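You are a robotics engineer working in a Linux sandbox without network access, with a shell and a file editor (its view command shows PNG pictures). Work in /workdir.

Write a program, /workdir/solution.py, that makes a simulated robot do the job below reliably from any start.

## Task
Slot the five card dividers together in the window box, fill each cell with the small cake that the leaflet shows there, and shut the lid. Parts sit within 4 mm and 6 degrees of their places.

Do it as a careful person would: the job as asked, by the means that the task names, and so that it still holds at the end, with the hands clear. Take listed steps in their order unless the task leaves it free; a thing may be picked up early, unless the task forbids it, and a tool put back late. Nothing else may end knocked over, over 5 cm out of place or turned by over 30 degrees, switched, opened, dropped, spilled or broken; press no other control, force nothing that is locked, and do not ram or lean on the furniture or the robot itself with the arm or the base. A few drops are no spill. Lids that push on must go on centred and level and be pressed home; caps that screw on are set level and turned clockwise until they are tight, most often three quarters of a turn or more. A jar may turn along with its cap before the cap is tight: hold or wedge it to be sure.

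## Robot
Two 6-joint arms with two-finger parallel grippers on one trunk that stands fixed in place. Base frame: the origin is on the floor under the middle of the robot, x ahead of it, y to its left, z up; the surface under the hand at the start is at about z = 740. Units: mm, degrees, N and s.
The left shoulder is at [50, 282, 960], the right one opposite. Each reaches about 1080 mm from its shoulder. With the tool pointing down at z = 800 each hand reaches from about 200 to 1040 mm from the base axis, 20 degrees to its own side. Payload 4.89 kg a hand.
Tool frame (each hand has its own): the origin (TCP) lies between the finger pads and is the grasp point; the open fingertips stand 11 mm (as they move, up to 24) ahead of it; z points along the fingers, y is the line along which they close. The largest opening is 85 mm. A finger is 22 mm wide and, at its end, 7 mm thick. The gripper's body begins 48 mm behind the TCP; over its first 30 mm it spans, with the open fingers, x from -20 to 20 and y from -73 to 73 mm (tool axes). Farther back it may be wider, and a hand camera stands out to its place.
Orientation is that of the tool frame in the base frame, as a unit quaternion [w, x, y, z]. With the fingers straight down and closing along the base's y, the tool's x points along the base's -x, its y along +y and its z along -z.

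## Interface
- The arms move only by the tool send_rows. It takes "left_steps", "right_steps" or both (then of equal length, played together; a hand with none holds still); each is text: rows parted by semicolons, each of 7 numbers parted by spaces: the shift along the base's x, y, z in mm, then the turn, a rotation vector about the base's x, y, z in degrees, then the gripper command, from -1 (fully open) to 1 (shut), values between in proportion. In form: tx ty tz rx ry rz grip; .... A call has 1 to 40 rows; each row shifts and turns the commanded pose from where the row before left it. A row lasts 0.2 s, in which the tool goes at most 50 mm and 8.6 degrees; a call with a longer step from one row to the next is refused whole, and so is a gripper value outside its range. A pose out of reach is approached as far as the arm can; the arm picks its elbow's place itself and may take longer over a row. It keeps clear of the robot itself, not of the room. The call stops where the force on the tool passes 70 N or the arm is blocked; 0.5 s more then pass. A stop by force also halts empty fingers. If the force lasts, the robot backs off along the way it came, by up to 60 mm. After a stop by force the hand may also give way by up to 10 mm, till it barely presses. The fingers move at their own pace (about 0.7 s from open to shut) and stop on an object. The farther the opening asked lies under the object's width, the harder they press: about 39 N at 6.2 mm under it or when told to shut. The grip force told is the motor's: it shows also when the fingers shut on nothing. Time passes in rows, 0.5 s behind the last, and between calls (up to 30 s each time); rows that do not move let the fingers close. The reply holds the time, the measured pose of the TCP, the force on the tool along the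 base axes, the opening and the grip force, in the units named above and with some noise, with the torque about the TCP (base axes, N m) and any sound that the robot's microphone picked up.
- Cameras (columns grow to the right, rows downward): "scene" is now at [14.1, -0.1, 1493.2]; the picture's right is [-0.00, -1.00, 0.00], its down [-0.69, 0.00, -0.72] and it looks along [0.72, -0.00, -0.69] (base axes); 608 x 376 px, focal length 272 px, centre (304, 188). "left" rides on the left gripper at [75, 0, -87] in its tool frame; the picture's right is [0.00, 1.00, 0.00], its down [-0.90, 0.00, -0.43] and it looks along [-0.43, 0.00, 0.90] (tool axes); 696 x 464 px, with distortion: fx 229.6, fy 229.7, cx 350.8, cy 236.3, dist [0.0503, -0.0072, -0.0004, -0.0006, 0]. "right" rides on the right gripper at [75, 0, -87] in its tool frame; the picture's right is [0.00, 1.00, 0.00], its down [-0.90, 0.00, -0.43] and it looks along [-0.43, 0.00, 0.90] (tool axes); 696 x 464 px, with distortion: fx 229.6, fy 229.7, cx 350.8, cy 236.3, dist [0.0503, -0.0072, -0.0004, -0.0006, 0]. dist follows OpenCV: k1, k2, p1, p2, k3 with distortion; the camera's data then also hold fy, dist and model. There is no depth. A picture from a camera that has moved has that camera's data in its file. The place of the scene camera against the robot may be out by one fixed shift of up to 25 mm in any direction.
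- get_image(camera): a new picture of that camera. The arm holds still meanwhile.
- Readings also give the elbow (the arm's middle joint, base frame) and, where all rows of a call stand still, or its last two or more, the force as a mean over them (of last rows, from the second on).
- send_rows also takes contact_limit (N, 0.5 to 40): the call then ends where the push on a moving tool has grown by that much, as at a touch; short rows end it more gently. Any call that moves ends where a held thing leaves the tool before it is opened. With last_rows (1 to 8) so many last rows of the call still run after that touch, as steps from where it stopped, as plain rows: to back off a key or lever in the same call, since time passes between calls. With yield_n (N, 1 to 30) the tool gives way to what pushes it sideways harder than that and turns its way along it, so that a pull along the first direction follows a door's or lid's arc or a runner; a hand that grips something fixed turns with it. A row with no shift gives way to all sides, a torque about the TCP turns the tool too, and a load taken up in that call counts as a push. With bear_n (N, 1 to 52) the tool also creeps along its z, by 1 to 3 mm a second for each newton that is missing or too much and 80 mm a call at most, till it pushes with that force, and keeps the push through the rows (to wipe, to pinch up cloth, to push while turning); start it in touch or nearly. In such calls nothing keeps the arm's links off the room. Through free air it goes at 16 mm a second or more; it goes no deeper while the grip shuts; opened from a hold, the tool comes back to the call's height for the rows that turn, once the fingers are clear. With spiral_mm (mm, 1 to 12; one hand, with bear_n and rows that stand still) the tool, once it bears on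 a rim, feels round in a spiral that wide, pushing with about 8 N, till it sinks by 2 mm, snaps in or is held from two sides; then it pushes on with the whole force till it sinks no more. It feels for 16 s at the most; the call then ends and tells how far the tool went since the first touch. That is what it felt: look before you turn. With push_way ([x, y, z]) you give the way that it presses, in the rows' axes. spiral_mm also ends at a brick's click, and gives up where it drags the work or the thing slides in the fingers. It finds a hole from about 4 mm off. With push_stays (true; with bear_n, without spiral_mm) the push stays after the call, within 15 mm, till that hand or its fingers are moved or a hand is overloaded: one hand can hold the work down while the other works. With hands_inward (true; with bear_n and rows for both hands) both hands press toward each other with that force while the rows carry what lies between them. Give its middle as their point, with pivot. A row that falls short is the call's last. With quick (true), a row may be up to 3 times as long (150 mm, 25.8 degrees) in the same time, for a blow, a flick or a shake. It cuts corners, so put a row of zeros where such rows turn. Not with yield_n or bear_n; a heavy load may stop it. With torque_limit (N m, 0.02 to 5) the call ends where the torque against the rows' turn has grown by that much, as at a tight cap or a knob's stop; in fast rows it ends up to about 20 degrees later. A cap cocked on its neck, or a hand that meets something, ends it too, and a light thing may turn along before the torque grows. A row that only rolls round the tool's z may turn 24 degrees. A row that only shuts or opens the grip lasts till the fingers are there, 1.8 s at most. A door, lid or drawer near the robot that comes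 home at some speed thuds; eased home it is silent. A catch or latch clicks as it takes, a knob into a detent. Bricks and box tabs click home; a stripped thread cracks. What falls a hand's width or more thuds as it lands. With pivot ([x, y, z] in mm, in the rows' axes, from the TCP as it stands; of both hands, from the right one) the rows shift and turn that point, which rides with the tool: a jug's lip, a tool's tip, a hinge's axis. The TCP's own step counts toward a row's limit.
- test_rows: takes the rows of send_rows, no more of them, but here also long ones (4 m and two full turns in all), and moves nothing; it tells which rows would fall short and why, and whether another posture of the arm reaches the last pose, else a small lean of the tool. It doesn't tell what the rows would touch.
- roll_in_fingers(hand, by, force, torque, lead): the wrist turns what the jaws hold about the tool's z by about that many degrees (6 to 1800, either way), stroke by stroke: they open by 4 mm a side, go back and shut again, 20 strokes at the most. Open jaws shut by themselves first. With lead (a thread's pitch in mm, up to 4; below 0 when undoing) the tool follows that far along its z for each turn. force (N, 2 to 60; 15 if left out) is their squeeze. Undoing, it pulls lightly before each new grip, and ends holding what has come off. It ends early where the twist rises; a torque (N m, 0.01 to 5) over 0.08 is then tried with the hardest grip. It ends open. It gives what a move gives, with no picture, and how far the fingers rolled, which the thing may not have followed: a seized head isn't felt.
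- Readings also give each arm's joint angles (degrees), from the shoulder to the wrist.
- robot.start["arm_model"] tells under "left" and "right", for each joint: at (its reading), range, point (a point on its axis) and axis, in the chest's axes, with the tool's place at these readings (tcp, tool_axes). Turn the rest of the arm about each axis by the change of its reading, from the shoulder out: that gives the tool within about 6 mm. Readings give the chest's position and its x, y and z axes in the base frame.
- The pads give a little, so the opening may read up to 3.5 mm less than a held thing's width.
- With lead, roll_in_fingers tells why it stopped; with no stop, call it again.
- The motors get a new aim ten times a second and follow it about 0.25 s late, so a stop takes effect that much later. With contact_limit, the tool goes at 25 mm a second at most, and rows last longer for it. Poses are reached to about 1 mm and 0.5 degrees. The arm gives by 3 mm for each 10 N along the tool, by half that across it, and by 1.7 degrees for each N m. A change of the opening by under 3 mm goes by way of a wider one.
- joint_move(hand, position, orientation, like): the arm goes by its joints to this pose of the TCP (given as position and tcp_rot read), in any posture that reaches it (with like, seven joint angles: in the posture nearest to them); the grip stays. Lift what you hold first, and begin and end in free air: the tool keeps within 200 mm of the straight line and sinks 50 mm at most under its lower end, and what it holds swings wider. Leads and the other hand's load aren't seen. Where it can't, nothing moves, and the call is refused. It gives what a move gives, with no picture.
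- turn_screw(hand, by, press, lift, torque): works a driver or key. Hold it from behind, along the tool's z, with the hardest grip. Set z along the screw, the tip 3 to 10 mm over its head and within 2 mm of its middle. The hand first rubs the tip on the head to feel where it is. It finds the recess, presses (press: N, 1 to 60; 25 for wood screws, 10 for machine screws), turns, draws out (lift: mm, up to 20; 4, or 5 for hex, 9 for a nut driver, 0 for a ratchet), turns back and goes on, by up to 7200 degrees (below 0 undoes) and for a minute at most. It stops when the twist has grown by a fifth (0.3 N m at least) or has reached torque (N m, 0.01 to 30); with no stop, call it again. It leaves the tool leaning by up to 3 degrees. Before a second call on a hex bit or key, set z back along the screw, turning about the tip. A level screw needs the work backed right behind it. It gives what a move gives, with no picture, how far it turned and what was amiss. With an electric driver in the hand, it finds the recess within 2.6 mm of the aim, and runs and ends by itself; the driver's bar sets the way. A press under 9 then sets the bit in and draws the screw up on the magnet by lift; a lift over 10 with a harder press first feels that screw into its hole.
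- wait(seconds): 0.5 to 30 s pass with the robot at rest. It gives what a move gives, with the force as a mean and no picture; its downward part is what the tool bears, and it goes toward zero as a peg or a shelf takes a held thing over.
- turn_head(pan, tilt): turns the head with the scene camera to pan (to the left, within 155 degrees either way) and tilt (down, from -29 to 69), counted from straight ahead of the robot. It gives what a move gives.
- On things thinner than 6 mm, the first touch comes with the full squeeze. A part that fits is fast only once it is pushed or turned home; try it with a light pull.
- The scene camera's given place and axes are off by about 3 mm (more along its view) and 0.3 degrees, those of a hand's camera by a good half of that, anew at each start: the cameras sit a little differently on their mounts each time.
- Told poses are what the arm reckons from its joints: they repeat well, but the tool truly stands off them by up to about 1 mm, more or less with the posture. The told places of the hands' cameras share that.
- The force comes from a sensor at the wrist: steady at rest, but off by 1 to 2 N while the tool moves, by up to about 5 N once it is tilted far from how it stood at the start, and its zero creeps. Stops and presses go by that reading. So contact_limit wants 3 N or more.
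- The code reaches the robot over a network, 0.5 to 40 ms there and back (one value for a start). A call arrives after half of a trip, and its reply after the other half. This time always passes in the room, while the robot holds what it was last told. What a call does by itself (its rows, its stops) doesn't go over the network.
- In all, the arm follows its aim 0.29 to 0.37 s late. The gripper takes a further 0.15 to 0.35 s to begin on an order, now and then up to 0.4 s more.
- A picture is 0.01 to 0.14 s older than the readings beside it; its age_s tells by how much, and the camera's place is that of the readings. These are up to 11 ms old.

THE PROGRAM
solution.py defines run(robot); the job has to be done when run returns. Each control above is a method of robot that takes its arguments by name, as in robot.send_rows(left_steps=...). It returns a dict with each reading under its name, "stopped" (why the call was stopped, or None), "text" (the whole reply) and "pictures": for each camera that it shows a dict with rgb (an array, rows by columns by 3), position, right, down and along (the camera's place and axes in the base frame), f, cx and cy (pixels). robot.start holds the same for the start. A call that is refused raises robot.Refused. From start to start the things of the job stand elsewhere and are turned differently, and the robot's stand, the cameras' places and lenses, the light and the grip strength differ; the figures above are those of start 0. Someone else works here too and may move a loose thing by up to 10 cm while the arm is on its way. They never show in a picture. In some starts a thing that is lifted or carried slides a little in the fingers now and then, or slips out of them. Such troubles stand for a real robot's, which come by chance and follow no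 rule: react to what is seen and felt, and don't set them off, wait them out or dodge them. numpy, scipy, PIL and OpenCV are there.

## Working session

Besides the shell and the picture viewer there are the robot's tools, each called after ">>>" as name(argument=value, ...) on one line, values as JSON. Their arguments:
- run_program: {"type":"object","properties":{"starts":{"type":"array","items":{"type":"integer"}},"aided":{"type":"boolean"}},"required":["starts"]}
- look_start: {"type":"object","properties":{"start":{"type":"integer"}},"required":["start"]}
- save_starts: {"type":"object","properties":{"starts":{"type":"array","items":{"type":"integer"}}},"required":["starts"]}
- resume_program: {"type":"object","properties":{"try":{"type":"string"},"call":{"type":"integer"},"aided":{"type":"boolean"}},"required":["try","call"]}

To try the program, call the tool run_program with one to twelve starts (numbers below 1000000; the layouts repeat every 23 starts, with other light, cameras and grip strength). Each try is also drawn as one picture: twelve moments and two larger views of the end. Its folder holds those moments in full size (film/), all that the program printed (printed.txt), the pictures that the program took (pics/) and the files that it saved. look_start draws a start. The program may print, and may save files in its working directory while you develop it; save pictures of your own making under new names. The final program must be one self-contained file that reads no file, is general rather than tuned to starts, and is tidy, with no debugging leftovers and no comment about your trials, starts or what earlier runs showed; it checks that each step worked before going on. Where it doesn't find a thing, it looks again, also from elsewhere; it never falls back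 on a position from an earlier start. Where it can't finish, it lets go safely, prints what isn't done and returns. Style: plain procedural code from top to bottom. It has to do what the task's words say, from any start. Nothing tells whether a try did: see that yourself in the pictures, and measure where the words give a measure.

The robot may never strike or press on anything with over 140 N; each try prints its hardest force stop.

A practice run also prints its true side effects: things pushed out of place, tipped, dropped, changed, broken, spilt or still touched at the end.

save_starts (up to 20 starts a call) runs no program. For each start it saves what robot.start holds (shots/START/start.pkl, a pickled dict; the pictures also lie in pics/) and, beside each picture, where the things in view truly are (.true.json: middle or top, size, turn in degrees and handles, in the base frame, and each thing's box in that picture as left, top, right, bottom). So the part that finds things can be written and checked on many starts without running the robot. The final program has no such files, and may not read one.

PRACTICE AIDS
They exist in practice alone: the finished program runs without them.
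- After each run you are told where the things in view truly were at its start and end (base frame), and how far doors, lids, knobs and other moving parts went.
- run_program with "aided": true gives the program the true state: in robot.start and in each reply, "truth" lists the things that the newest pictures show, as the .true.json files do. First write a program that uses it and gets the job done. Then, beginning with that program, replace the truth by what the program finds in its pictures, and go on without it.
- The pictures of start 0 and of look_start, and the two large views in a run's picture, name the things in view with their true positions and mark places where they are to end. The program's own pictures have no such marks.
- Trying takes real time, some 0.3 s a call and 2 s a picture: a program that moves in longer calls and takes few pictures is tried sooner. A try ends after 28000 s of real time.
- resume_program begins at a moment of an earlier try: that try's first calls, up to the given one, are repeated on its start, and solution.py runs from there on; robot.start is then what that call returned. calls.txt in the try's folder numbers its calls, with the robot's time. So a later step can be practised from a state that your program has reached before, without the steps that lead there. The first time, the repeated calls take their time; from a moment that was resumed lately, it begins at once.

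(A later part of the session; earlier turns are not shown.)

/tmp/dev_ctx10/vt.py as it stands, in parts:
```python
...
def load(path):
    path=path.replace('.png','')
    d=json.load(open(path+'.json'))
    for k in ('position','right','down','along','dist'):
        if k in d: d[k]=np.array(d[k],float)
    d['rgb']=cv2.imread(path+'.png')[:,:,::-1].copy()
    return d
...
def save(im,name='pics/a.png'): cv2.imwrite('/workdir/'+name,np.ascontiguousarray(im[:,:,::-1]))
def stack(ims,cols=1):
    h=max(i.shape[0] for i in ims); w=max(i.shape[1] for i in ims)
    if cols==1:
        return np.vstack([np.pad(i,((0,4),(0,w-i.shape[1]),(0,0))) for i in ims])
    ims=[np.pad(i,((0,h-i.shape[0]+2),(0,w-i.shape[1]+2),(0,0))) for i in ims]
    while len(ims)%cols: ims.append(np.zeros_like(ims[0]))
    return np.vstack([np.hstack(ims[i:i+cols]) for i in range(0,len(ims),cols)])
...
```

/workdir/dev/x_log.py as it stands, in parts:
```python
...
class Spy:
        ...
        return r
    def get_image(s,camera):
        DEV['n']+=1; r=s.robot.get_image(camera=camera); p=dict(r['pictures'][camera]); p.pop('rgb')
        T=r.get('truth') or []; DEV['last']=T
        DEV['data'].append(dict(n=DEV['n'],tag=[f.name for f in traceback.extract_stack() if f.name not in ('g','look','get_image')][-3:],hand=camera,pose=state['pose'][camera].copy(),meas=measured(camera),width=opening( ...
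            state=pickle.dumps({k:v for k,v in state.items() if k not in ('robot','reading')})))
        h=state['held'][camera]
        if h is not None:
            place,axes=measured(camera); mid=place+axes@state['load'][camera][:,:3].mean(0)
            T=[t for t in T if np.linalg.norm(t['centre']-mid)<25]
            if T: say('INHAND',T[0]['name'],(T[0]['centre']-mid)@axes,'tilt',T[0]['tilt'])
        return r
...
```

```bash
cd /workdir; cat dev/p7_plan.py
```

```text
# ---------------------------------------------------------------- planning: cards, box wall and lid

CARD_GRIP_DEPTH, CARD_OPENING = 13.0, 18.0
WALL_GRIP_DEPTH, WALL_OPENING = 12.0, 24.0
LID_OPENING = 70.0
FLIPS = (-360.0, -180.0, 0.0, 180.0, 360.0)


def pinch(frame, tips, grip, width=CARD_THICK):
    """The tool pose that has its fingertips at that height, across the frame's x; grip is (along, flip, pitch)."""
    along, flip, pitch = grip
    return backed([*to_world(frame, (along, 0.0, tips)), frame[2] + flip, pitch], tip_lead(width))


def card_path(card, box, grip, turn, twist):
    """Tool poses that bring a held card over the box askew, under the rim, straight, and down to its seat."""
    tips, frame = CARD_HEIGHT - CARD_GRIP_DEPTH, seat(card, box) + [0.0, 0.0, turn]
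    angle, depth = (28.0, 9.0) if card["length"] == SHORT_CARD else (17.0, 7.0)
    askew = frame + [0.0, 0.0, twist * angle]
    return [pinch(askew, RIM_Z + 18 + tips, grip), pinch(askew, RIM_Z - depth + tips, grip),
            pinch(frame, RIM_Z - depth + tips, grip), pinch(frame, FLOOR_Z + tips, grip)]


def plan_way_in(card, hand, grips, box, skip=()):
    """The best of the grips, the card's half turns on the way and the side it goes in askew to; or None."""
    ways = [(grip, turn, twist) for grip in grips for turn in FLIPS for twist in (-1.0, 1.0)]
    if not ways:
        return None
    paths = np.array([card_path(card, box, *way) for way in ways])
    rooms = room_along(hand, paths, CARD_OPENING, obstacles(("box", card, *skip), box) + wall_blocks(box))
    best = np.argmax(np.minimum(rooms, 8.0) - 0.002 * (abs(paths[:, 3, 3]) + [abs(way[0][1]) for way in ways]))
    return ways[best] if rooms[best] > 2.0 else None


def plan_card(card, box, skip=()):
    """The hand and the grip with which a card gets from the rack into the box; None if there are none."""
    around = obstacles((card, *skip), box)
    alongs = (-20.0, 20.0) if card["length"] == SHORT_CARD else (0.0,)
    for lean in (0.0, 8.0, 16.0, 24.0, 30.0):
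        for hand in ("right", "left"):
            grips = combinations(alongs, FLIPS[1:4], sorted({-lean, lean}))
            picks = np.array([pinch(card["frame"], BOARD_Z + CARD_HEIGHT - CARD_GRIP_DEPTH, grip) for grip in grips])
            rooms = room_along(hand, np.stack([picks, raised(picks, 25), raised(picks, 60)], 1), CARD_OPENING, around)
            way = plan_way_in(card, hand, grips[rooms > 2.0], box, skip)
            if way:
                return hand, way[0]
    return None


def drag_path(start, goal, wall, grip, count):
    """Tool poses that hold a wall (its frame in the box) while the box slides from start to goal."""
    boxes = np.linspace(start, goal, count)
    return np.array([pinch([*to_world(box, (*wall[:2], 0))[:2], box[2] + wall[2]], RIM_Z - WALL_GRIP_DEPTH, grip)
                     for box in boxes])


def plan_drag(start, goal, skip=()):
    """The hand, the wall and the grip with which to slide the box to the goal; None if there are none."""
    ways = [((0.0, WALL / 2 - BOX_Y, 0.0), along) for along in (-110.0, -55.0, 0.0, 55.0, 110.0)]
    ways += [((side * (BOX_X - WALL / 2), 0.0, 90.0), along) for side in (-1, 1) for along in (-30.0, 25.0)]
    ways = [(wall, np.array([along, flip, pitch])) for wall, along in ways for flip in FLIPS
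            for pitch in (-30.0, -15.0, 0.0, 15.0, 30.0)]
    paths = np.array([drag_path(start, goal, wall, grip, 9) for wall, grip in ways])
    ends = [np.stack([paths[:, end], raised(paths[:, end], 45.0)], 1) for end in (0, -1)]
    effort = [0.15 * abs(grip[2]) + 0.03 * abs(grip[0]) + 0.04 * abs(wall[0]) for wall, grip in ways]
    best = (-1e3, None)
    for hand in SIDE:
        room = room_along(hand, paths, WALL_OPENING, obstacles(("box", "lid", *skip)))
        for box, end in zip((start, goal), ends):
            room = np.minimum(room, room_along(hand, end, WALL_OPENING, obstacles(("box", *skip), box)))
            far_walls = clearance(hand, raised(end[:, 0], WALL_GRIP_DEPTH + 8.0), WALL_OPENING, wall_blocks(box))
            room = np.minimum(room, np.where(far_walls > 2.0, 1e3, -1.0))
        scores = np.where(room > 3.0, np.minimum(room, 10.0) - effort, -1e3)
        if scores.max() > best[0]:
            best = (scores.max(), (hand, *ways[scores.argmax()]))
    return best[1]


def lid_path(box, grip, angles):
    """Tool poses in which the inner face of the rear finger leads the lid's edge, and later its tip the lid's top."""
    poses = []
    for angle in angles:
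        _, y, z = lid_point(0.0, LID_LENGTH, 0.0, angle)
        y += np.interp(angle, (0.0, 20.0, 50.0, 60.0), (4.0, 10.0, 10.0, 0.0)) - LID_OPENING / 2
        z += np.interp(angle, (0.0, 10.0, 20.0, 50.0, 60.0), (1.0, 0.0, -4.0, -5.0, -13.0))
        poses.append(pinch([*to_world(box, (0, y, 0))[:2], box[2]], z, grip, LID_OPENING))
    return np.array(poses)


def plan_lid(box, skip=()):
    """The hand and the grip with which to lead the lid shut; None if there are none."""
    grips = combinations((0.0, -50.0, 50.0, -100.0, 100.0), FLIPS, (0.0, -12.0, 12.0, -24.0, 24.0))
    paths = np.array([lid_path(box, grip, (LID_OPEN + 8, 110.0, 90.0, 60.0, 30.0, 0.0)) for grip in grips])
    paths = np.concatenate([paths, raised(paths[:, [0, -1]], 30.0)], 1)
    effort, best = 0.3 * abs(grips[:, 2]) + 0.03 * abs(grips[:, 0]) + 0.002 * abs(paths[:, 0, 3]), (-1e3, None)
    for hand in SIDE:
        room = room_along(hand, paths, LID_OPENING, obstacles(("box", "lid", *skip), box))
        scores = np.where(room > 3.0, -effort, -1e3)
        if scores.max() > best[0]:
            best = (scores.max(), (hand, grips[scores.argmax()]))
    return best[1]


# ---------------------------------------------------------------- planning: cakes

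CAKE_OPENING, CAKE_WIDTH, CELL_OPENING = 58.0, 39.5, 44.2
CELLS = combinations((-120.0, -60.0, 0.0, 60.0, 120.0), (31.0, -31.0), [FLOOR_Z + CAKE_HEIGHT / 2])
PITCHES, CELL_PITCH, CELL_LIFT = np.arange(-69.0, 43.0, 5.0), 6.0, 11.0
LEANING, ON_ITS_SIDE = 23.0, 76.0


def cake_poses(middles, turns, beyond):
    """Tool poses for each middle and each (yaw, pitch), with the fingertips so far beyond the middle."""
    poses = [[*middle, *turn] for middle in middles for turn in turns]
    return backed(poses, tip_lead(CAKE_WIDTH) - beyond)


def cake_room(hand, poses, blocks):
    """The clearance for gripping or letting go of a cake at each pose, with the ways there and away."""
    paths = np.stack([poses, backed(poses, 30.0), backed(poses, 70.0), raised(poses, 40.0)], 1)
    return room_along(hand, paths, (CAKE_OPENING,) * 3 + (CAKE_WIDTH,), blocks)


def cake_grips(cake, hands, pitches, beyond, box=None, square=True):
    """The possible grips as (clearance, hand, pose); with square, the fingers close square to a toppled cake's axis."""
    yaws = np.arange(-210.0, 211.0, 15.0)
    if square and 10.0 < tilt_of(cake) < 170.0:
        yaws = np.degrees(np.arctan2(cake["axis"][1], cake["axis"][0])) + np.array(FLIPS)
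    poses, blocks = cake_poses([cake["middle"]], combinations(yaws, pitches), beyond), obstacles((cake,), box)
    return [(room, hand, pose) for hand in hands for room, pose in zip(cake_room(hand, poses, blocks), poses)
            if room > 2.0]


def plain_grips(cake, hands, box=None):
    return cake_grips(cake, hands, [CELL_PITCH], -1.0, box) if tilt_of(cake) < 10.0 else []


def over_cell(cell, box, yaws):
    """Tool poses that hold a cake in a cell with the fingertips just clear of the cards' tops."""
    return cake_poses([to_world(box, CELLS[cell]) + UP * CELL_LIFT], combinations(yaws, [CELL_PITCH]), -1.0)


def cell_pose(hand, cell, box):
    """The pose in which the hand lets a cake down into a cell, its fingers clear of the walls; None if it cannot."""
    poses = over_cell(cell, box, box[2] + np.arange(-405.0, 406.0, 15.0))
    room = room_along(hand, np.stack([poses, raised(poses, 25.0), raised(poses, 50.0)], 1), CELL_OPENING,
                      lid_blocks(box, state["lid"]))
    walls = clearance(hand, poses, CELL_OPENING, wall_blocks(box))
    scores = np.minimum(room, 8.0) + 3.0 * np.minimum(walls, 7.0) - 0.01 * abs(poses[:, 3])
    scores[(room < 3.0) | (walls < 0.0)] = -1e3
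    return poses[scores.argmax()] if scores.max() > -1e3 else None


def cell_hands(cell, box):
    return [hand for hand in SIDE if cell_pose(hand, cell, box) is not None]


def plan_filling(cell, cakes):
    """The cake, the hand and the grip that fill a cell with room to spare and little turning; or None."""
    goals = {hand: cell_pose(hand, cell, state["box"]) for hand in cell_hands(cell, state["box"])}
    ways = [(min(room, 10.0) - 0.04 * abs(pose[3] - goals[hand][3]), cake, hand, pose)
            for cake in cakes for room, hand, pose in plain_grips(cake, goals)]
    return max(ways, key=lambda way: way[0])[1:] if ways else None


def reaches(hand, places, height, spare=12.0):
    """Whether the hand gets over these level places, pointing down."""
    flat = np.reshape(places, (-1, 2))
    poses = np.column_stack([flat, np.full(len(flat), height), np.zeros((len(flat), 2))])
    return (arm_shape(hand, poses)["spare"] > spare).reshape(np.shape(places)[:-1])


def rack_points():
    return np.vstack([to_world(card["frame"], combinations(np.linspace(-1, 1, 7) * card["length"] / 2, [0], [0]))
                      for card in state["cards"]])[:, :2]


def free_spots(cake, boxes):
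    """Flat places to set a cake down on, clear of the box in each of its frames, with the room round each."""
    half_x, half_y = BOARD_HALF
    local = combinations(np.arange(25.0 - half_x, half_x, 22.0), np.arange(-half_y - 140, half_y + 140, 22.0), [0])
    spots = to_world(state["board"], local)
    from_edge = outside(local[:, :2], (-half_x, -half_y), (half_x, half_y))
    spots[:, 2] = np.where(from_edge < 0.0, BOARD_Z, TABLE_Z)
    room = np.linalg.norm(spots[:, None, :2] - rack_points(), axis=-1).min(1) + 5.0
    boxes = np.atleast_2d(boxes)
    room = np.minimum(room, outside(into_frames(boxes, spots), (-BOX_X, -BOX_Y), (BOX_X, BOX_Y)).min(0))
    room = np.minimum(room, outside(into_frames(boxes[[0, -1]], spots), (-BOX_X, 0), (BOX_X, 140.0)).min(0))
    for other in state["cakes"]:
        if other is not cake and other["where"] == "table":
            room = np.minimum(room, np.linalg.norm(spots[:, :2] - other["middle"][:2], axis=1) - 10.0)
    good = (room > 50.0) & ((from_edge < -24.0) | (from_edge > 36.0)) & (abs(spots[:, 1]) < 490.0)
    return spots[good], room[good]


def rest_height(tilt):
    """How high a cake's middle is when it touches the ground tipped by so much."""
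    height, radius = np.array(SHAPES["yam"])[:, :2].T
    return float(np.max((CAKE_HEIGHT / 2 - height) * np.cos(np.radians(tilt)) + radius * np.sin(np.radians(tilt))))


def turned_pitches(cake, pose, tilt):
    """The pitches at which a cake gripped in this pose comes to the given tilt."""
    toward = cake["axis"] @ heading(pose[3])
    senses = (-1.0, 1.0) if tilt_of(cake) > 170.0 else (1.0 if toward >= 0.0 else -1.0,)
    pitches = [pose[4] + sense * (tilt_of(cake) - tilt) for sense in senses]
    return [pitch for pitch in pitches if PITCHES.min() - 1.0 <= pitch <= PITCHES.max() + 1.0]


def next_tilts(cake):
    """The tilts to which one grip can bring a cake on its way to upright, the best first."""
    tilt = tilt_of(cake)
    return (0.0,) if tilt < 40.0 else (0.0, 12.0) if tilt < 112.0 else (ON_ITS_SIDE, ON_ITS_SIDE + 5.0)


def plan_drop(cake, hand, grip, pitch, tilt, boxes, fetchers):
    """Where the hand can set down a cake that it took in the grip, so that it can be dealt with from there."""
    spots, room = free_spots(cake, boxes)
    served = [reaches(fetcher, spots[:, :2], 860.0) for fetcher in SIDE]
    wanted = np.any([near for fetcher, near in zip(SIDE, served) if fetcher in fetchers], 0)
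    scores = np.minimum(room, 75.0 if tilt < 40 else 130.0) + 30.0 * np.sum(served, 0) * (tilt < 40)
    scores -= 0.04 * np.linalg.norm(spots - cake["middle"], axis=1) + 0.3 * near_edge(spots)
    spots = spots[np.argsort(-scores)[wanted[np.argsort(-scores)]]] + UP * rest_height(tilt)
    turns = combinations(grip[3] + np.arange(-360.0, 360.0, 20.0), [pitch])
    axis, offset = (cake["axis"], cake["middle"] - grip[:3]) @ tool_axes(grip)
    blocks = obstacles((cake,))
    for first in range(0, len(spots), 25):
        poses = np.array([[*spot, *turn] for spot in spots[first:first + 25] for turn in turns])
        middles = poses[:, :3].copy()
        poses[:, :3] -= tool_axes(poses) @ offset
        rooms = cake_room(hand, poses, blocks)
        order = np.argsort(0.002 * np.arange(len(poses)) + 0.005 * abs(poses[:, 3] - grip[3]) - np.minimum(rooms, 7.0))
        for index in order[rooms[order] > 2.0][:8]:
            placed = dict(cake, middle=middles[index], axis=tool_axes(poses[index]) @ axis if tilt > 40 else UP)
            if can_go_on(cake, placed, boxes[-1], fetchers):
                return poses[index]
    return None


def can_go_on(cake, placed, box, fetchers):
    """Whether a cake, once set down so, can be fetched or stood up."""
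    cakes = state["cakes"]
    state["cakes"] = [other for other in cakes if other is not cake]
    if tilt_of(placed) < 10.0:
        good = len(plain_grips(placed, fetchers, box)) > 0
    else:
        grips = cake_grips(placed, SIDE, PITCHES[::2], 6.0, box)
        goal = next_tilts(placed)[0]
        good = sum(len(turned_pitches(placed, pose, goal)) for room, _, pose in grips if room > 3.0) > 1
    state["cakes"] = cakes
    return good


def plan_shift(cake, boxes, fetchers):
    """The hand, the grip and the pose to let go in, which move a cake to a free place and turn it toward upright."""
    tilt = tilt_of(cake)
    beyond = 2.0 if tilt < 40.0 else 6.0
    for goal, square in [(goal, True) for goal in (*next_tilts(cake), tilt)] + [(tilt, False)]:
        grips = cake_grips(cake, SIDE, PITCHES, beyond, square=square)
        ways = [(min(room, 7.0) - 0.002 * ((pose[4] + 8) ** 2 + (pitch + 8) ** 2) - 0.004 * abs(pose[3]), hand, pose,
                 pitch) for room, hand, pose in grips for pitch in turned_pitches(cake, pose, goal)]
        tried = set()
        for _, hand, pose, pitch in sorted(ways, key=lambda way: -way[0]):
            if (hand, round(pitch / 12.0)) not in tried and len(tried) < 8:
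                tried.add((hand, round(pitch / 12.0)))
                drop = plan_drop(cake, hand, pose, pitch, goal, boxes, fetchers)
                if drop is not None:
                    return hand, pose, drop
    return None


def surface(cake):
    """Points on the surface of a cake, counted from its middle."""
    heights = np.linspace(0.0, CAKE_HEIGHT, 20)[:, None, None]
    radii = np.interp(heights, (0.0, 18.0, 24.0, CAKE_HEIGHT), (17.0, CAKE_RADIUS, CAKE_RADIUS, 9.0))
    return ((heights - CAKE_HEIGHT / 2) * cake["axis"] + radii * (RING @ cross_axes(cake["axis"]))).reshape(-1, 3)


def plan_fetch(cake):
    """For a cake in the box: the hand, its poses at the cake and just above the cards, and the openings at both."""
    others = [other for other in cakes_at("cell", "astray") if other is not cake]
    blocks = obstacles(("box", cake, *others)) + box_blocks()
    blocks += [part for other in others for part in cake_blocks(other, 14.0)]
    pitches, shifts = combinations((0.0, 8.0), np.arange(-5.0, 5.1, 1.0)).T
    middle, best = cake["middle"] + UP * 4.0 * (tilt_of(cake) < 10.0), (-1e3, None)
    for yaw in state["box"][2] % 10.0 + np.arange(-210.0, 211.0, 10.0):
        along, across = heading(yaw), heading(yaw + 90.0)
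        extent = surface(cake) @ across
        snug = np.ptp(extent) - 2.0
        tips = middle + along * np.clip(off_centre(cake) @ along, -3.0, 3.0)
        tips = tips + across * (shifts[:, None] + (extent.max() + extent.min()) / 2)
        poses = backed(np.column_stack([tips, np.full(len(tips), yaw), pitches]), tip_lead(snug))
        high = raised(poses, max(FLOOR_Z + CARD_HEIGHT + 1.5 - middle[2], 0.0))
        effort = 8.0 * abs(cake["axis"] @ across) + 0.1 * pitches + 0.1 * abs(shifts) + 0.003 * abs(yaw)
        for hand in SIDE:
            room = clearance(hand, poses, snug, blocks)
            straddles = clearance(hand, poses, snug - 12.0, box_blocks()) < 0.0
            rows = np.flatnonzero(reachable(hand, poses, 8.0) & (room > -1.2) & ~straddles)
            for extra in (0.0, 4.0, 9.0, 15.0) if len(rows) else ():
                margin = extra + 3.0 - 2.0 * abs(shifts[rows])
                scores = 2.0 * np.minimum(room[rows], 1.5) + 0.4 * np.minimum(margin, 7.0) - effort[rows]
                above = room_along(hand, np.stack([high[rows], raised(high[rows], 45.0)], 1), snug + extra, blocks)
                scores[(above < 0.1) | (margin < -3.0)] = -1e3
                if scores.max() > best[0]:
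                    row = rows[scores.argmax()]
                    best = (scores.max(), (hand, poses[row], high[row], snug, snug + extra))
    return best[1]


# ---------------------------------------------------------------- planning: where the box is best worked on

def box_candidates():
    """Frames on the board and clear of the rack in which the arms reach the whole box, with a cost for each."""
    start, (half_x, half_y) = state["box"], BOARD_HALF
    local = combinations(np.arange(40.0 - half_x, half_x - 40, 15.0), np.arange(-half_y, half_y, 15.0), [0])
    frames = np.array([start] + [[x, y, start[2] + turn] for x, y, _ in to_world(state["board"], local)
                                 for turn in np.arange(-200.0, 201.0, 10.0)])
    feet = out_of_frames(frames, combinations((-100, 100), (-45, 45))).reshape(-1, 2)
    feet = into_frames(state["board"][None], feet).reshape(len(frames), -1, 2)
    frames = frames[outside(feet, -BOARD_HALF, BOARD_HALF).max(1) < 0.0]
    cells = np.array([reaches(hand, out_of_frames(frames, CELLS), 860.0) for hand in SIDE])
    frames, cells = frames[cells.any(0).all(1)], cells[:, cells.any(0).all(1)]
    shift = np.linalg.norm(frames[:, :2] - start[:2], axis=1) + 2.0 * abs(frames[:, 2] - start[2])
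    lid_in_the_way = np.minimum(1.0 + np.sin(np.radians(frames[:, 2])), 1.0)
    ways_in = out_of_frames(frames, CELLS - (0.0, 70.0, 0.0))
    costs = 0.003 * shift + 0.6 * (shift > 0.0) + 8.0 * lid_in_the_way + 0.03 * near_edge(ways_in).mean(1)
    for card in cards_at("rack"):
        places = out_of_frames(frames, [(card["slot"], 0.0)])[:, 0]
        yaws, needed = frames[:, 2] + seat(card, np.zeros(3))[2], np.full(len(frames), 1e4)
        for pitch in (24.0, -24.0, 16.0, -16.0, 8.0, -8.0, 0.0):
            poses = np.column_stack([places, np.full(len(frames), 850.0), yaws, np.full(len(frames), pitch)])
            needed[arm_shape("right", poses)["spare"] > 30.0] = abs(pitch)
        shaded = outside(into_frames(frames, [card["frame"]])[:, 0], (-BOX_X, 0), (BOX_X, 140.0)) < 40.0
        costs += 0.008 * needed + 1e3 * shaded
    return frames[costs < 50.0], cells[:, costs < 50.0], costs[costs < 50.0]


def swept(frames, points):
    """How near the box comes to each point (columns) as it slides to each frame (rows)."""
    return np.min([outside(into_frames(state["box"] + part * (frames - state["box"]), points), (-BOX_X, -BOX_Y),
                           (BOX_X, BOX_Y)) for part in np.linspace(0.0, 1.0, 19)], 0)


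def workable(box):
    """Whether the cards, the cakes and the lid could all be handled with the box in this frame."""
    cards = cards_at("rack", "lost")
    return (all(cell_hands(cell, box) for cell in range(len(CELLS))) and plan_lid(box, state["cakes"])
            and all(plan_card(card, box, state["cakes"] + cards[:index]) for index, card in enumerate(cards)))


def plan_box():
    """The frame to work on the box in and the cakes to clear away first, with the least extra handling; or None."""
    frames, cells, costs = box_candidates()
    cakes = cakes_at("table")
    places = np.reshape([cake["middle"][:2] for cake in cakes], (-1, 2))
    now = state["box"][None]
    near_rack = swept(frames, rack_points())
    costs += 1e3 * (near_rack < np.minimum(14.0, swept(now, rack_points()) - 1.0)).any(1)
    shaded = outside(into_frames(frames, places), (-BOX_X, BOX_Y), (BOX_X, 300.0)) < 25.0
    blocking = (swept(frames, places) < np.minimum(40.0, swept(now, places) - 1.0)) | shaded
    for index, cake in enumerate(cakes):
        if not cake_grips(cake, SIDE, PITCHES[::2], 2.0):
            costs += 1e3 * blocking[:, index]
        if tilt_of(cake) < 10.0:
            own = [cell for cell, kind in enumerate(state["kinds"]) if kind == cake["kind"]]
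            near = np.array([reaches(hand, cake["middle"][:2], 860.0) for hand in SIDE])
            direct = cells[near][:, :, own].any(0).mean(1) if own else 1.0
            costs += np.where(blocking[:, index], 1.2, 1.0 - direct)
    for index in [index for index in np.argsort(costs)[:400] if costs[index] < 500.0][::3][:40]:
        box, first = frames[index], [cake for cake, flag in zip(cakes, blocking[index]) if flag]
        if workable(box) and (np.allclose(box, state["box"]) or plan_drag(state["box"], box, first)):
            return box, first
    return None
```

```bash
cd /workdir; grep -n "" runs/047_start199/calls.txt | sed -n '1,3p'; wc -l runs/047_start199/calls.txt; awk '{print}' runs/047_start199/calls.txt | cut -c1-200 | awk 'NR>0' | grep -n "stop" | head -40; ls runs/047_start199/pics | tail -60 | head -30
```

```text
1:1 2.3 s send_rows
2:2 3.7 s send_rows
3:3 4.5 s send_rows
1449 runs/047_start199/calls.txt
886_left.json
886_left.png
889_left.json
889_left.png
899_left.json
899_left.png
902_left.json
902_left.png
905_left.json
905_left.png
908_left.json
908_left.png
919_left.json
919_left.png
922_left.json
922_left.png
926_left.json
926_left.png
931_left.json
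931_left.png
934_left.json
934_left.png
937_left.json
937_left.png
940_left.json
940_left.png
945_right.json
945_right.png
948_right.json
948_right.png
```

```bash
cd /workdir; sed -n '895,1040p' runs/047_start199/calls.txt | tr '\n' ';' | sed 's/send_rows/r/g; s/get_image/IMG/g'; echo; ls runs/047_start199/pics | grep png | sort -n | tail -62 | tr '\n' ' '; cat dev/vt.py; cat dev/off.py; cat dev/x_log.py
```

```text
895 1429.5 s r;896 1430.3 s r;897 1430.3 s IMG;898 1432.2 s r;899 1433.0 s r;900 1433.0 s IMG;901 1435.7 s r;902 1436.5 s r;903 1436.5 s IMG;904 1438.5 s r;905 1439.4 s r;906 1439.4 s IMG;907 1441.2 s r;908 1442.0 s r;909 1442.0 s IMG;910 1444.7 s r;911 1445.7 s r;912 1446.5 s r;913 1446.5 s IMG;914 1449.6 s r;915 1450.6 s r;916 1453.6 s r;917 1454.5 s r;918 1454.5 s IMG;919 1456.3 s r;920 1457.1 s r;921 1457.1 s IMG;922 1459.8 s r;923 1460.6 s r;924 1460.6 s IMG;925 1462.7 s r;926 1463.5 s r;927 1463.5 s IMG;928 1465.4 s r;929 1466.2 s r;930 1466.2 s IMG;931 1468.8 s r;932 1469.7 s r;933 1469.7 s IMG;934 1474.8 s r;935 1478.6 s r;936 1479.4 s r;937 1479.4 s IMG;938 1480.9 s r;939 1481.7 s r;940 1481.7 s IMG;941 1485.8 s r;942 1489.8 s r;943 1490.6 s r;944 1490.6 s IMG;945 1495.0 s r;946 1499.0 s r;947 1499.8 s r;948 1499.9 s IMG;949 1501.9 s r;950 1502.7 s r;951 1502.7 s IMG;952 1506.4 s r;953 1507.2 s r;954 1507.2 s IMG;955 1513.6 s r;956 1514.4 s r;957 1514.4 s IMG;958 1516.1 s r;959 1524.7 s r;960 1533.3 s r;961 1535.2 s r;962 1539.4 s r;963 1541.0 s r;964 1542.2 s r;965 1545.7 s r;966 1546.5 s r;967 1546.5 s IMG;968 1548.5 s r;969 1549.3 s r;970 1549.3 s IMG;971 1553.0 s r;972 1553.8 s r;973 1553.8 s IMG;974 1557.0 s r;975 1557.9 s r;976 1557.9 s IMG;977 1559.5 s r;978 1568.2 s r;979 1576.8 s r;980 1578.6 s r;981 1582.8 s r;982 1584.5 s r;983 1585.7 s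 r;984 1589.2 s r;985 1590.0 s r;986 1590.0 s IMG;987 1592.0 s r;988 1592.8 s r;989 1592.8 s IMG;990 1596.5 s r;991 1597.3 s r;992 1597.3 s IMG;993 1600.5 s r;994 1601.3 s r;995 1601.3 s IMG;996 1603.0 s r;997 1611.6 s r;998 1620.2 s r;999 1622.1 s r;1000 1626.3 s r;1001 1627.9 s r;1002 1629.2 s r;1003 1632.6 s r;1004 1633.4 s r;1005 1633.4 s IMG;1006 1635.5 s r;1007 1636.3 s r;1008 1636.3 s IMG;1009 1640.0 s r;1010 1641.0 s r;1011 1641.8 s r;1012 1641.8 s IMG;1013 1642.8 s r;1014 1643.7 s r;1015 1647.3 s r;1016 1648.1 s r;1017 1648.1 s IMG;1018 1649.8 s r;1019 1650.6 s r;1020 1650.6 s IMG;1021 1652.8 s r;1022 1653.7 s r;1023 1653.7 s IMG;1024 1655.3 s r;1025 1656.1 s r;1026 1656.1 s IMG;1027 1659.6 s r;1028 1660.6 s r;1029 1663.6 s r;1030 1664.5 s r;1031 1664.5 s IMG;1032 1666.1 s r;1033 1666.9 s r;1034 1666.9 s IMG;1035 1669.2 s r;1036 1670.0 s r;1037 1670.0 s IMG;1038 1671.7 s r;1039 1672.5 s r;1040 1672.5 s IMG;
1274_right.png 1277_right.png 1280_right.png 1283_right.png 1286_right.png 1289_right.png 1294_left.png 1297_left.png 1302_right.png 1307_left.png 1310_left.png 1313_left.png 1316_left.png 1326_left.png 1329_left.png 1332_left.png 1335_left.png 1345_left.png 1348_left.png 1352_left.png 1355_left.png 1365_left.png 1368_left.png 1371_left.png 1376_left.png 1379_left.png 1382_left.png 1385_left.png 1389_right.png 1392_right.png 1395_right.png 1398_right.png 1402_left.png 1405_left.png 1408_left.png 1411_left.png 1414_left.png 1417_left.png 1421_right.png 1424_right.png 1428_right.png 1431_right.png 1434_right.png 1437_right.png 1442_left.png 1445_left.png 1449_right.png 1454_left.png 1457_left.png 1460_left.png 1463_left.png 1473_left.png 1476_left.png 1479_left.png 1482_left.png 1493_left.png 1496_left.png 1499_left.png 1502_left.png 1512_left.png 1515_left.png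 1518_left.png import numpy as np, cv2, json
np.set_printoptions(suppress=True, precision=2, linewidth=160)
def load(path):
    path=path.replace('.png','')
    d=json.load(open(path+'.json'))
    for k in ('position','right','down','along','dist'):
        if k in d: d[k]=np.array(d[k],float)
    d['rgb']=cv2.imread(path+'.png')[:,:,::-1].copy()
    return d
def proj(c,P):
    P=np.asarray(P,float)-c['position']
    z=P@c['along']; x=P@c['right']/z; y=P@c['down']/z
    if 'dist' in c:
        k1,k2,p1,p2,k3=c['dist']; r2=x*x+y*y; s=1+r2*(k1+r2*(k2+r2*k3))
        x,y=x*s+2*p1*x*y+p2*(r2+2*x*x),y*s+p1*(r2+2*y*y)+2*p2*x*y
    return np.stack([c['f']*x+c['cx'],c.get('fy',c['f'])*y+c['cy']],-1)
def rect(c,o,u,v,ur,vr,s=4,grid=10,gain=1):
    a=np.arange(ur[0],ur[1],1/s); b=np.arange(vr[0],vr[1],1/s)
    P=np.array(o,float)+a[None,:,None]*np.array(u,float)+b[:,None,None]*np.array(v,float)
    m=proj(c,P).astype(np.float32)
    im=cv2.remap(c['rgb'],m[...,0],m[...,1],cv2.INTER_CUBIC)
    im=np.clip(im*float(gain),0,255).astype(np.uint8)
    if grid:
        for x in np.arange(np.ceil(ur[0]/grid)*grid,ur[1],grid):
            for y in np.arange(np.ceil(vr[0]/grid)*grid,vr[1],grid):
                cv2.circle(im,(int(round((x-ur[0])*s)),int(round((y-vr[0])*s))),1,(255,0,0) if x==0 or y==0 else (0,255,255),-1)
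    return im
def save(im,name='pics/a.png'): cv2.imwrite('/workdir/'+name,np.ascontiguousarray(im[:,:,::-1]))
def stack(ims,cols=1):
    h=max(i.shape[0] for i in ims); w=max(i.shape[1] for i in ims)
    if cols==1:
        return np.vstack([np.pad(i,((0,4),(0,w-i.shape[1]),(0,0))) for i in ims])
    ims=[np.pad(i,((0,h-i.shape[0]+2),(0,w-i.shape[1]+2),(0,0))) for i in ims]
    while len(ims)%cols: ims.append(np.zeros_like(ims[0]))
    return np.vstack([np.hstack(ims[i:i+cols]) for i in range(0,len(ims),cols)])
import pickle,glob,os
def records(run):
    D=pickle.load(open(f'/workdir/runs/{run}/data.pkl','rb'))
    f=sorted([x for x in glob.glob(f'/workdir/runs/{run}/pics/*.png') if not os.path.basename(x).startswith('000_')],key=lambda x:int(os.path.basename(x).split('_')[0]))
    f=[x for x in f if "scene" not in x]
    f=f[len(f)-len(D):]
    for d,x in zip(D,f): d['cam']['rgb']=cv2.imread(x)[:,:,::-1].copy(); d['file']=x
    return D
# offline harness: loads the parts and recorded runs
import sys,glob,pickle,time
sys.path.insert(0,'/workdir/dev')
import vt
from vt import save,stack
exec(''.join(open(p).read() for p in sorted(glob.glob('/workdir/dev/p[0-9]*.py'))))
np.set_printoptions(suppress=True, precision=2, linewidth=200)
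RUNS=['010_start5','010_start15','010_start17']+['013_start%d'%i for i in (23,24,29,30,37,43,45)]
def fresh():
    state.clear(); state.update(white={},mount={h:np.zeros(3) for h in SIDE},lid=LID_OPEN,load={h:None for h in SIDE})
def load_run(run):
    D=vt.records(run); T={}
    for d in D:
        for t in d['truth'] or []: T.setdefault((t['name'],tuple(np.round(np.array(t['centre'])/3))),t)
    return D,list(T.values())
def view_of(d): return make_view(d['hand'],d['cam'],d['meas'],d['width'])
def tbox(T):
    b=[t for t in T if t['name']=='window box'][0]; return np.array([*b['centre'][:2],b['yaw']])
def tcakes(T): return [t for t in T if t['name'].split()[0] in KINDS]
def u8(x): return np.clip(x,0,255).astype(np.uint8)

def prepared(run):
    fresh(); D,T=load_run(run); S=[]
    for h in SIDE:
        vs=[view_of(d) for d in D if d['hand']==h and d['tag']=='survey']; calibrate_camera(h,vs); S+=vs
    return D,T,S
PAL={'steamed':(255,0,160),'sesame':(255,190,0),'coconut':(0,220,0),'chocolate':(255,0,0),'yam':(150,0,255),'lid':(0,90,255),'board':(70,60,30),'card':(0,170,170),'white':(90,90,90)}
def classes(v): return u8(sum(colour(v,k)[...,None]*np.array(c) for k,c in PAL.items()))

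def restore(run,n):
    """state and view at picture call n of a logged run"""
    D=vt.records(run); d=[d for d in D if d['n']==n][0]
    state.clear(); state.update(pickle.loads(d['state'])); [c.setdefault('rack',c['frame']) for c in state['cards']]; return d,view_of(d)
def overlay(v,pts,col=(255,0,0),im=None,k=2):
    im=cv2.resize(u8(v['rgb']),None,fx=k,fy=k,interpolation=cv2.INTER_CUBIC) if im is None else im
    for p in project(v,np.reshape(pts,(-1,3))): cv2.circle(im,(int((p[0]+.5)*k),int((p[1]+.5)*k)),0,col,-1)
    return im
# development-only logging (wraps the program's functions)
import sys, json, pickle, time, traceback
np.set_printoptions(suppress=True, precision=1, linewidth=220)
DEV={'truth':{}, 'data':[], 'n':0, 'depth':0, 't0':time.time(), 'last':[]}
def say(*a): print('%4d %5.0f'%(DEV['n'],time.time()-DEV['t0']),' '*DEV['depth'],*a,file=DEV['log'])
def brief(x):
    if isinstance(x,dict) and 'middle' in x: return '<%s %s t%.0f q%.2f %s>'%(x['kind'],x['middle'],tilt_of(x),x.get('quality',0),x['where'])
    if isinstance(x,dict) and 'slot' in x: return '<card %d %s %s>'%(x['slot'],x['frame'],x['where'])
    if isinstance(x,dict): return '<view>'
    if isinstance(x,(list,tuple)): return '['+', '.join(brief(y) for y in x)+']'
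    if isinstance(x,np.ndarray) and x.size>8: return 'arr%s'%(x.shape,)
    if isinstance(x,(float,np.floating)): return '%.2f'%x
    return str(x)
def true_near(p,names=None,r=40):
    T=[t for t in DEV['last'] if (names is None or any(n in t['name'] for n in names)) and np.linalg.norm(np.array(t['centre'][:2])-p[:2])<r]
    return ' '.join('TRUE(%s %s yaw%d t%d)'%(t['name'][:5],np.array(t['centre']),t['yaw'],t['tilt']) for t in T)
def traced(name,result=True,args=True,extra=None):
    f=globals()[name]
    def g(*a,**k):
        if args: say(name,*[brief(x) for x in a])
        DEV['depth']+=1
        try: r=f(*a,**k)
        finally: DEV['depth']-=1
        if result: say('=',name,brief(r),extra(a,r) if extra else '')
        return r
    globals()[name]=g
class Spy:
    def __init__(s,robot): s.robot=robot; s.start=robot.start; s.Refused=robot.Refused
    def send_rows(s,**k):
        DEV['n']+=1; r=s.robot.send_rows(**k); h='left' if 'left_steps' in k else 'right'
        snd=[l for l in r['text'].split('\n') if 'sound' in l.lower() or 'heard' in l.lower()]
        if r['stopped'] or snd or 'contact_limit' in k or np.linalg.norm(r[h+'_contact_force'])>4:
            say('rows',h,np.array(r[h+'_position']),'F',np.array(r[h+'_contact_force']),'w',r[h+'_gripper_width'],'g',r[h+'_grip_force'],'STOP '+r['stopped'] if r['stopped'] else '',*snd)
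        return r
    def get_image(s,camera):
        DEV['n']+=1; r=s.robot.get_image(camera=camera); p=dict(r['pictures'][camera]); p.pop('rgb')
        T=r.get('truth') or []; DEV['last']=T
        DEV['data'].append(dict(n=DEV['n'],tag=[f.name for f in traceback.extract_stack() if f.name not in ('g','look','get_image')][-3:],hand=camera,pose=state['pose'][camera].copy(),meas=measured(camera),width=opening(camera),cam=p,truth=T,
            state=pickle.dumps({k:v for k,v in state.items() if k not in ('robot','reading')})))
        h=state['held'][camera]
        if h is not None:
            place,axes=measured(camera); mid=place+axes@state['load'][camera][:,:3].mean(0)
            T=[t for t in T if np.linalg.norm(t['centre']-mid)<25]
            if T: say('INHAND',T[0]['name'],(T[0]['centre']-mid)@axes,'tilt',T[0]['tilt'])
        return r
for n in ('take_cake','put_cake','shift_cake','lower_cake','fill_cell','drag_box','take_card','lower_card','shut_lid','free_hand','look_round','square_card','press_card','centre_cake','fetch_stray','take_stock','return_card','return_cake'): traced(n,False) if n in globals() else None
for n in ('sink','lid_angle'): traced(n,True,False)
for n in ('plan_shift','plan_card','plan_drag','plan_lid','plan_box'): traced(n,True,False) if n in ('plan_shift','plan_box') else None
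traced('inspect',True,False,lambda a,r:brief(a[0])+true_near(a[0]['middle'],KINDS))
traced('follow_cake',True,False,lambda a,r:brief(a[0])+true_near(a[0]['middle'],KINDS))
traced('note_card',True,False,lambda a,r:'%s %s off %s proud %.1f'%(a[0]['slot'],a[0]['where'],a[0]['off'],a[0]['proud']))
traced('lift_cake',True,False,lambda a,r:'w %.1f g %.1f'%(opening(a[1]),grip_force(a[1])))
traced('note_cakes',True,False,lambda a,r:'\n'+'\n'.join('            '+brief(c) for c in state['cakes']))
traced('read_leaflet',True,False,lambda a,r:' '.join(k[:3] for k in state['kinds']))
_ff=fit_frame
def fit_frame(views,pairs,guess,spread,turn):
    f,q=_ff(views,pairs,guess,spread,turn)
    say('fit_frame',len(views),f,'moved',f-guess,'q%.2f'%q,true_near(f,('box','divider'),12 if len(pairs)<150 else 30) if len(views)==1 else ''); return f,q
_fl=fit_level
def fit_level(views,cake,spread=0.0):
    r=_fl(views,cake,spread)
    if cake['where'] in ('hand','cell'): say('fit_level',brief(r),'moved',r['middle']-cake['middle'],'inbox',to_frame(state['box'],r['middle']),true_near(r['middle'],KINDS,20))
    return r
def verdict(robot):
    T=list(robot.get_image(camera='scene').get('truth') or [])
    b=[t for t in T if t['name']=='window box']
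    if not b: return
    box=np.array([*b[0]['centre'][:2],b[0]['yaw']],float)
    if abs(wrap(state['box'][2]-box[2]))<0.9: box[2]=state['box'][2]
    out=[]
    for t in T:
        p=to_frame(box,t['centre']); k=t['name'].split()[0]
        if k in KINDS:
            own=CELLS[2*KINDS.index(k):2*KINDS.index(k)+2]; d=p-own[np.argmin(np.linalg.norm(own-p,axis=1))]
            out.append('%s%s(%.1f,%.1f,%.0f t%d)'%('!!' if np.linalg.norm(d)>3.3 or t['tilt']>4 else '',k[:3],*d,t['tilt']))
        elif 'divider' in t['name']:
            x=0 if k=='long' else min(SLOTS,key=lambda s:abs(s-p[0])); d=p-(x,0,768.5); y=(t['yaw']-box[2]-(k!='long')*90+90)%180-90
            out.append('%s%s(%.1f,%.1f,%.0f y%.0f t%d)'%('!!' if np.linalg.norm(d)>3 or t['tilt']>4 or abs(y)>4 else '',k[:2],*d,y,t['tilt']))
        elif 'lid' in t['name']: out.append('lid%s'%{a:t[a] for a in t if a not in ('name','box','size','foot_top_z')})
    say('VERDICT n=%d'%len(out),' '.join(out))
_run=run
def run(robot):
    DEV['log']=open('log.txt','w',buffering=1)
    real=sys.stdout
    class Tee:
        def write(s,t):
            real.write(t)
            if t.strip(): say('PRINT',t)
        def flush(s): real.flush()
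    sys.stdout=Tee()
    try:
        _run(Spy(robot))
        verdict(robot)
    except Exception: say(traceback.format_exc()); raise
    finally:
        sys.stdout=real; pickle.dump(DEV['data'],open('data.pkl','wb'))
def push_on(hand): return np.array(state["reading"][hand + "_contact_force"], float)
```

```bash
cd /workdir; python3 - <<'E'
import re
L=[l.split() for l in open('runs/047_start199/calls.txt')]
prev=0
for l in L:
    t=float(l[1])
    if t-prev>7.5: print(l[0],l[1],round(t-prev,1),end=' | ')
    prev=t
E
echo; ls runs/047_start199/pics | grep png | sort -n | tr '\n' ' ' | cut -c1500-3600
```

```text
27 36.3 8.2 | 38 62.9 8.7 | 195 309.9 7.6 | 222 349.1 9.2 | 232 372.1 9.6 | 248 398.5 8.8 | 258 421.0 8.3 | 286 464.7 8.7 | 296 486.9 8.5 | 353 574.9 7.8 | 359 589.8 7.9 | 377 622.6 9.8 | 664 1022.4 8.7 | 665 1031.0 8.6 | 683 1065.8 8.7 | 684 1074.4 8.6 | 702 1109.2 8.6 | 703 1117.9 8.7 | 812 1274.0 8.6 | 813 1282.7 8.7 | 831 1317.5 8.6 | 832 1326.1 8.6 | 850 1360.9 8.6 | 851 1369.5 8.6 | 959 1524.7 8.6 | 960 1533.3 8.6 | 978 1568.2 8.7 | 979 1576.8 8.6 | 997 1611.6 8.6 | 998 1620.2 8.6 | 1105 1774.8 8.6 | 1106 1783.5 8.7 | 1124 1818.3 8.6 | 1125 1826.9 8.6 | 1143 1861.8 8.7 | 1144 1870.4 8.6 | 1250 2023.6 8.7 | 1251 2032.2 8.6 | 1269 2067.0 8.6 | 1270 2075.6 8.6 | 1288 2110.4 8.6 | 1289 2119.1 8.7 | 1395 2274.2 8.6 | 1396 2282.8 8.6 | 1414 2317.7 8.6 | 1415 2326.3 8.6 | 1433 2361.1 8.6 | 1434 2369.8 8.7 | 
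eft.png 623_left.png 626_left.png 637_left.png 644_left.png 648_right.png 651_right.png 660_right.png 667_right.png 670_right.png 674_right.png 684_right.png 691_right.png 695_left.png 698_left.png 702_right.png 708_left.png 711_left.png 714_left.png 717_left.png 727_left.png 730_left.png 734_left.png 737_left.png 747_left.png 750_left.png 753_left.png 756_left.png 767_left.png 770_left.png 773_left.png 779_left.png 782_left.png 785_left.png 788_left.png 792_right.png 795_right.png 798_right.png 802_right.png 807_left.png 810_left.png 813_left.png 816_left.png 819_left.png 822_left.png 826_right.png 829_right.png 832_right.png 835_right.png 838_right.png 841_right.png 847_left.png 851_left.png 855_right.png 860_left.png 863_left.png 866_left.png 869_left.png 880_left.png 883_left.png 886_left.png 889_left.png 899_left.png 902_left.png 905_left.png 908_left.png 919_left.png 922_left.png 926_left.png 931_left.png 934_left.png 937_left.png 940_left.png 945_right.png 948_right.png 951_right.png 954_right.png 958_left.png 961_left.png 964_left.png 967_left.png 971_left.png 975_left.png 980_right.png 983_right.png 986_right.png 989_right.png 992_right.png 995_right.png 999_left.png 1002_left.png 1006_right.png 1010_left.png 1013_left.png 1016_left.png 1019_left.png 1030_left.png 1033_left.png 1036_left.png 1039_left.png 1049_left.png 1052_left.png 1055_left.png 1058_left.png 1069_left.png 1072_left.png 1076_left.png 1081_left.png 1084_left.png 1087_left.png 1090_left.png 1095_right.png 1098_right.png 1101_right.png 1104_right.png 1108_left.png 1111_left.png 1114_left.png 1117_left.png 1120_left.png 1124_left.png 1128_right.png 1131_right.png 1134_right.png 1137_right.png 1140_right.png 1143_right.png 1147_left.png 1150_left.png 1154_right.png 1159_left.png 1162_left.png 1165_left.png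 1168_left.png 1179_left.png 1182_left.png 1185_left.png 1188_left.png 1198_left.png 1201_left.png 1204_left.png 1207_left.png 1217_left.png 1221_left.png 1224_left.png 1229_left.png 1232_left.png 1235_left.png 1238_left.png 1242_right.png 1245_right.png 1248_right.png 1251_right.png 1255_lef
```

```bash
cd /workdir; python3 - <<'E'
import sys; sys.path.insert(0,'dev')
from vt import *
ims=[load('runs/047_start199/pics/%s'%n)['rgb'] for n in ('717_left','727_left','730_left','737_left')]
save(stack(ims,2))
for n in ('717_left','727_left','730_left','737_left'): d=load('runs/047_start199/pics/%s'%n); print(d['position'],d['along'])
E
```

```text
[ 831.3  123.6 1011. ] [ 0.03 -0.43 -0.9 ]
[ 674.8   36.  1067.3] [ 0.18 -0.   -0.98]
[ 500.3   37.2 1003.3] [ 0.77 -0.   -0.63]
[ 832.2  122.2 1010.6] [ 0.02 -0.44 -0.9 ]
```

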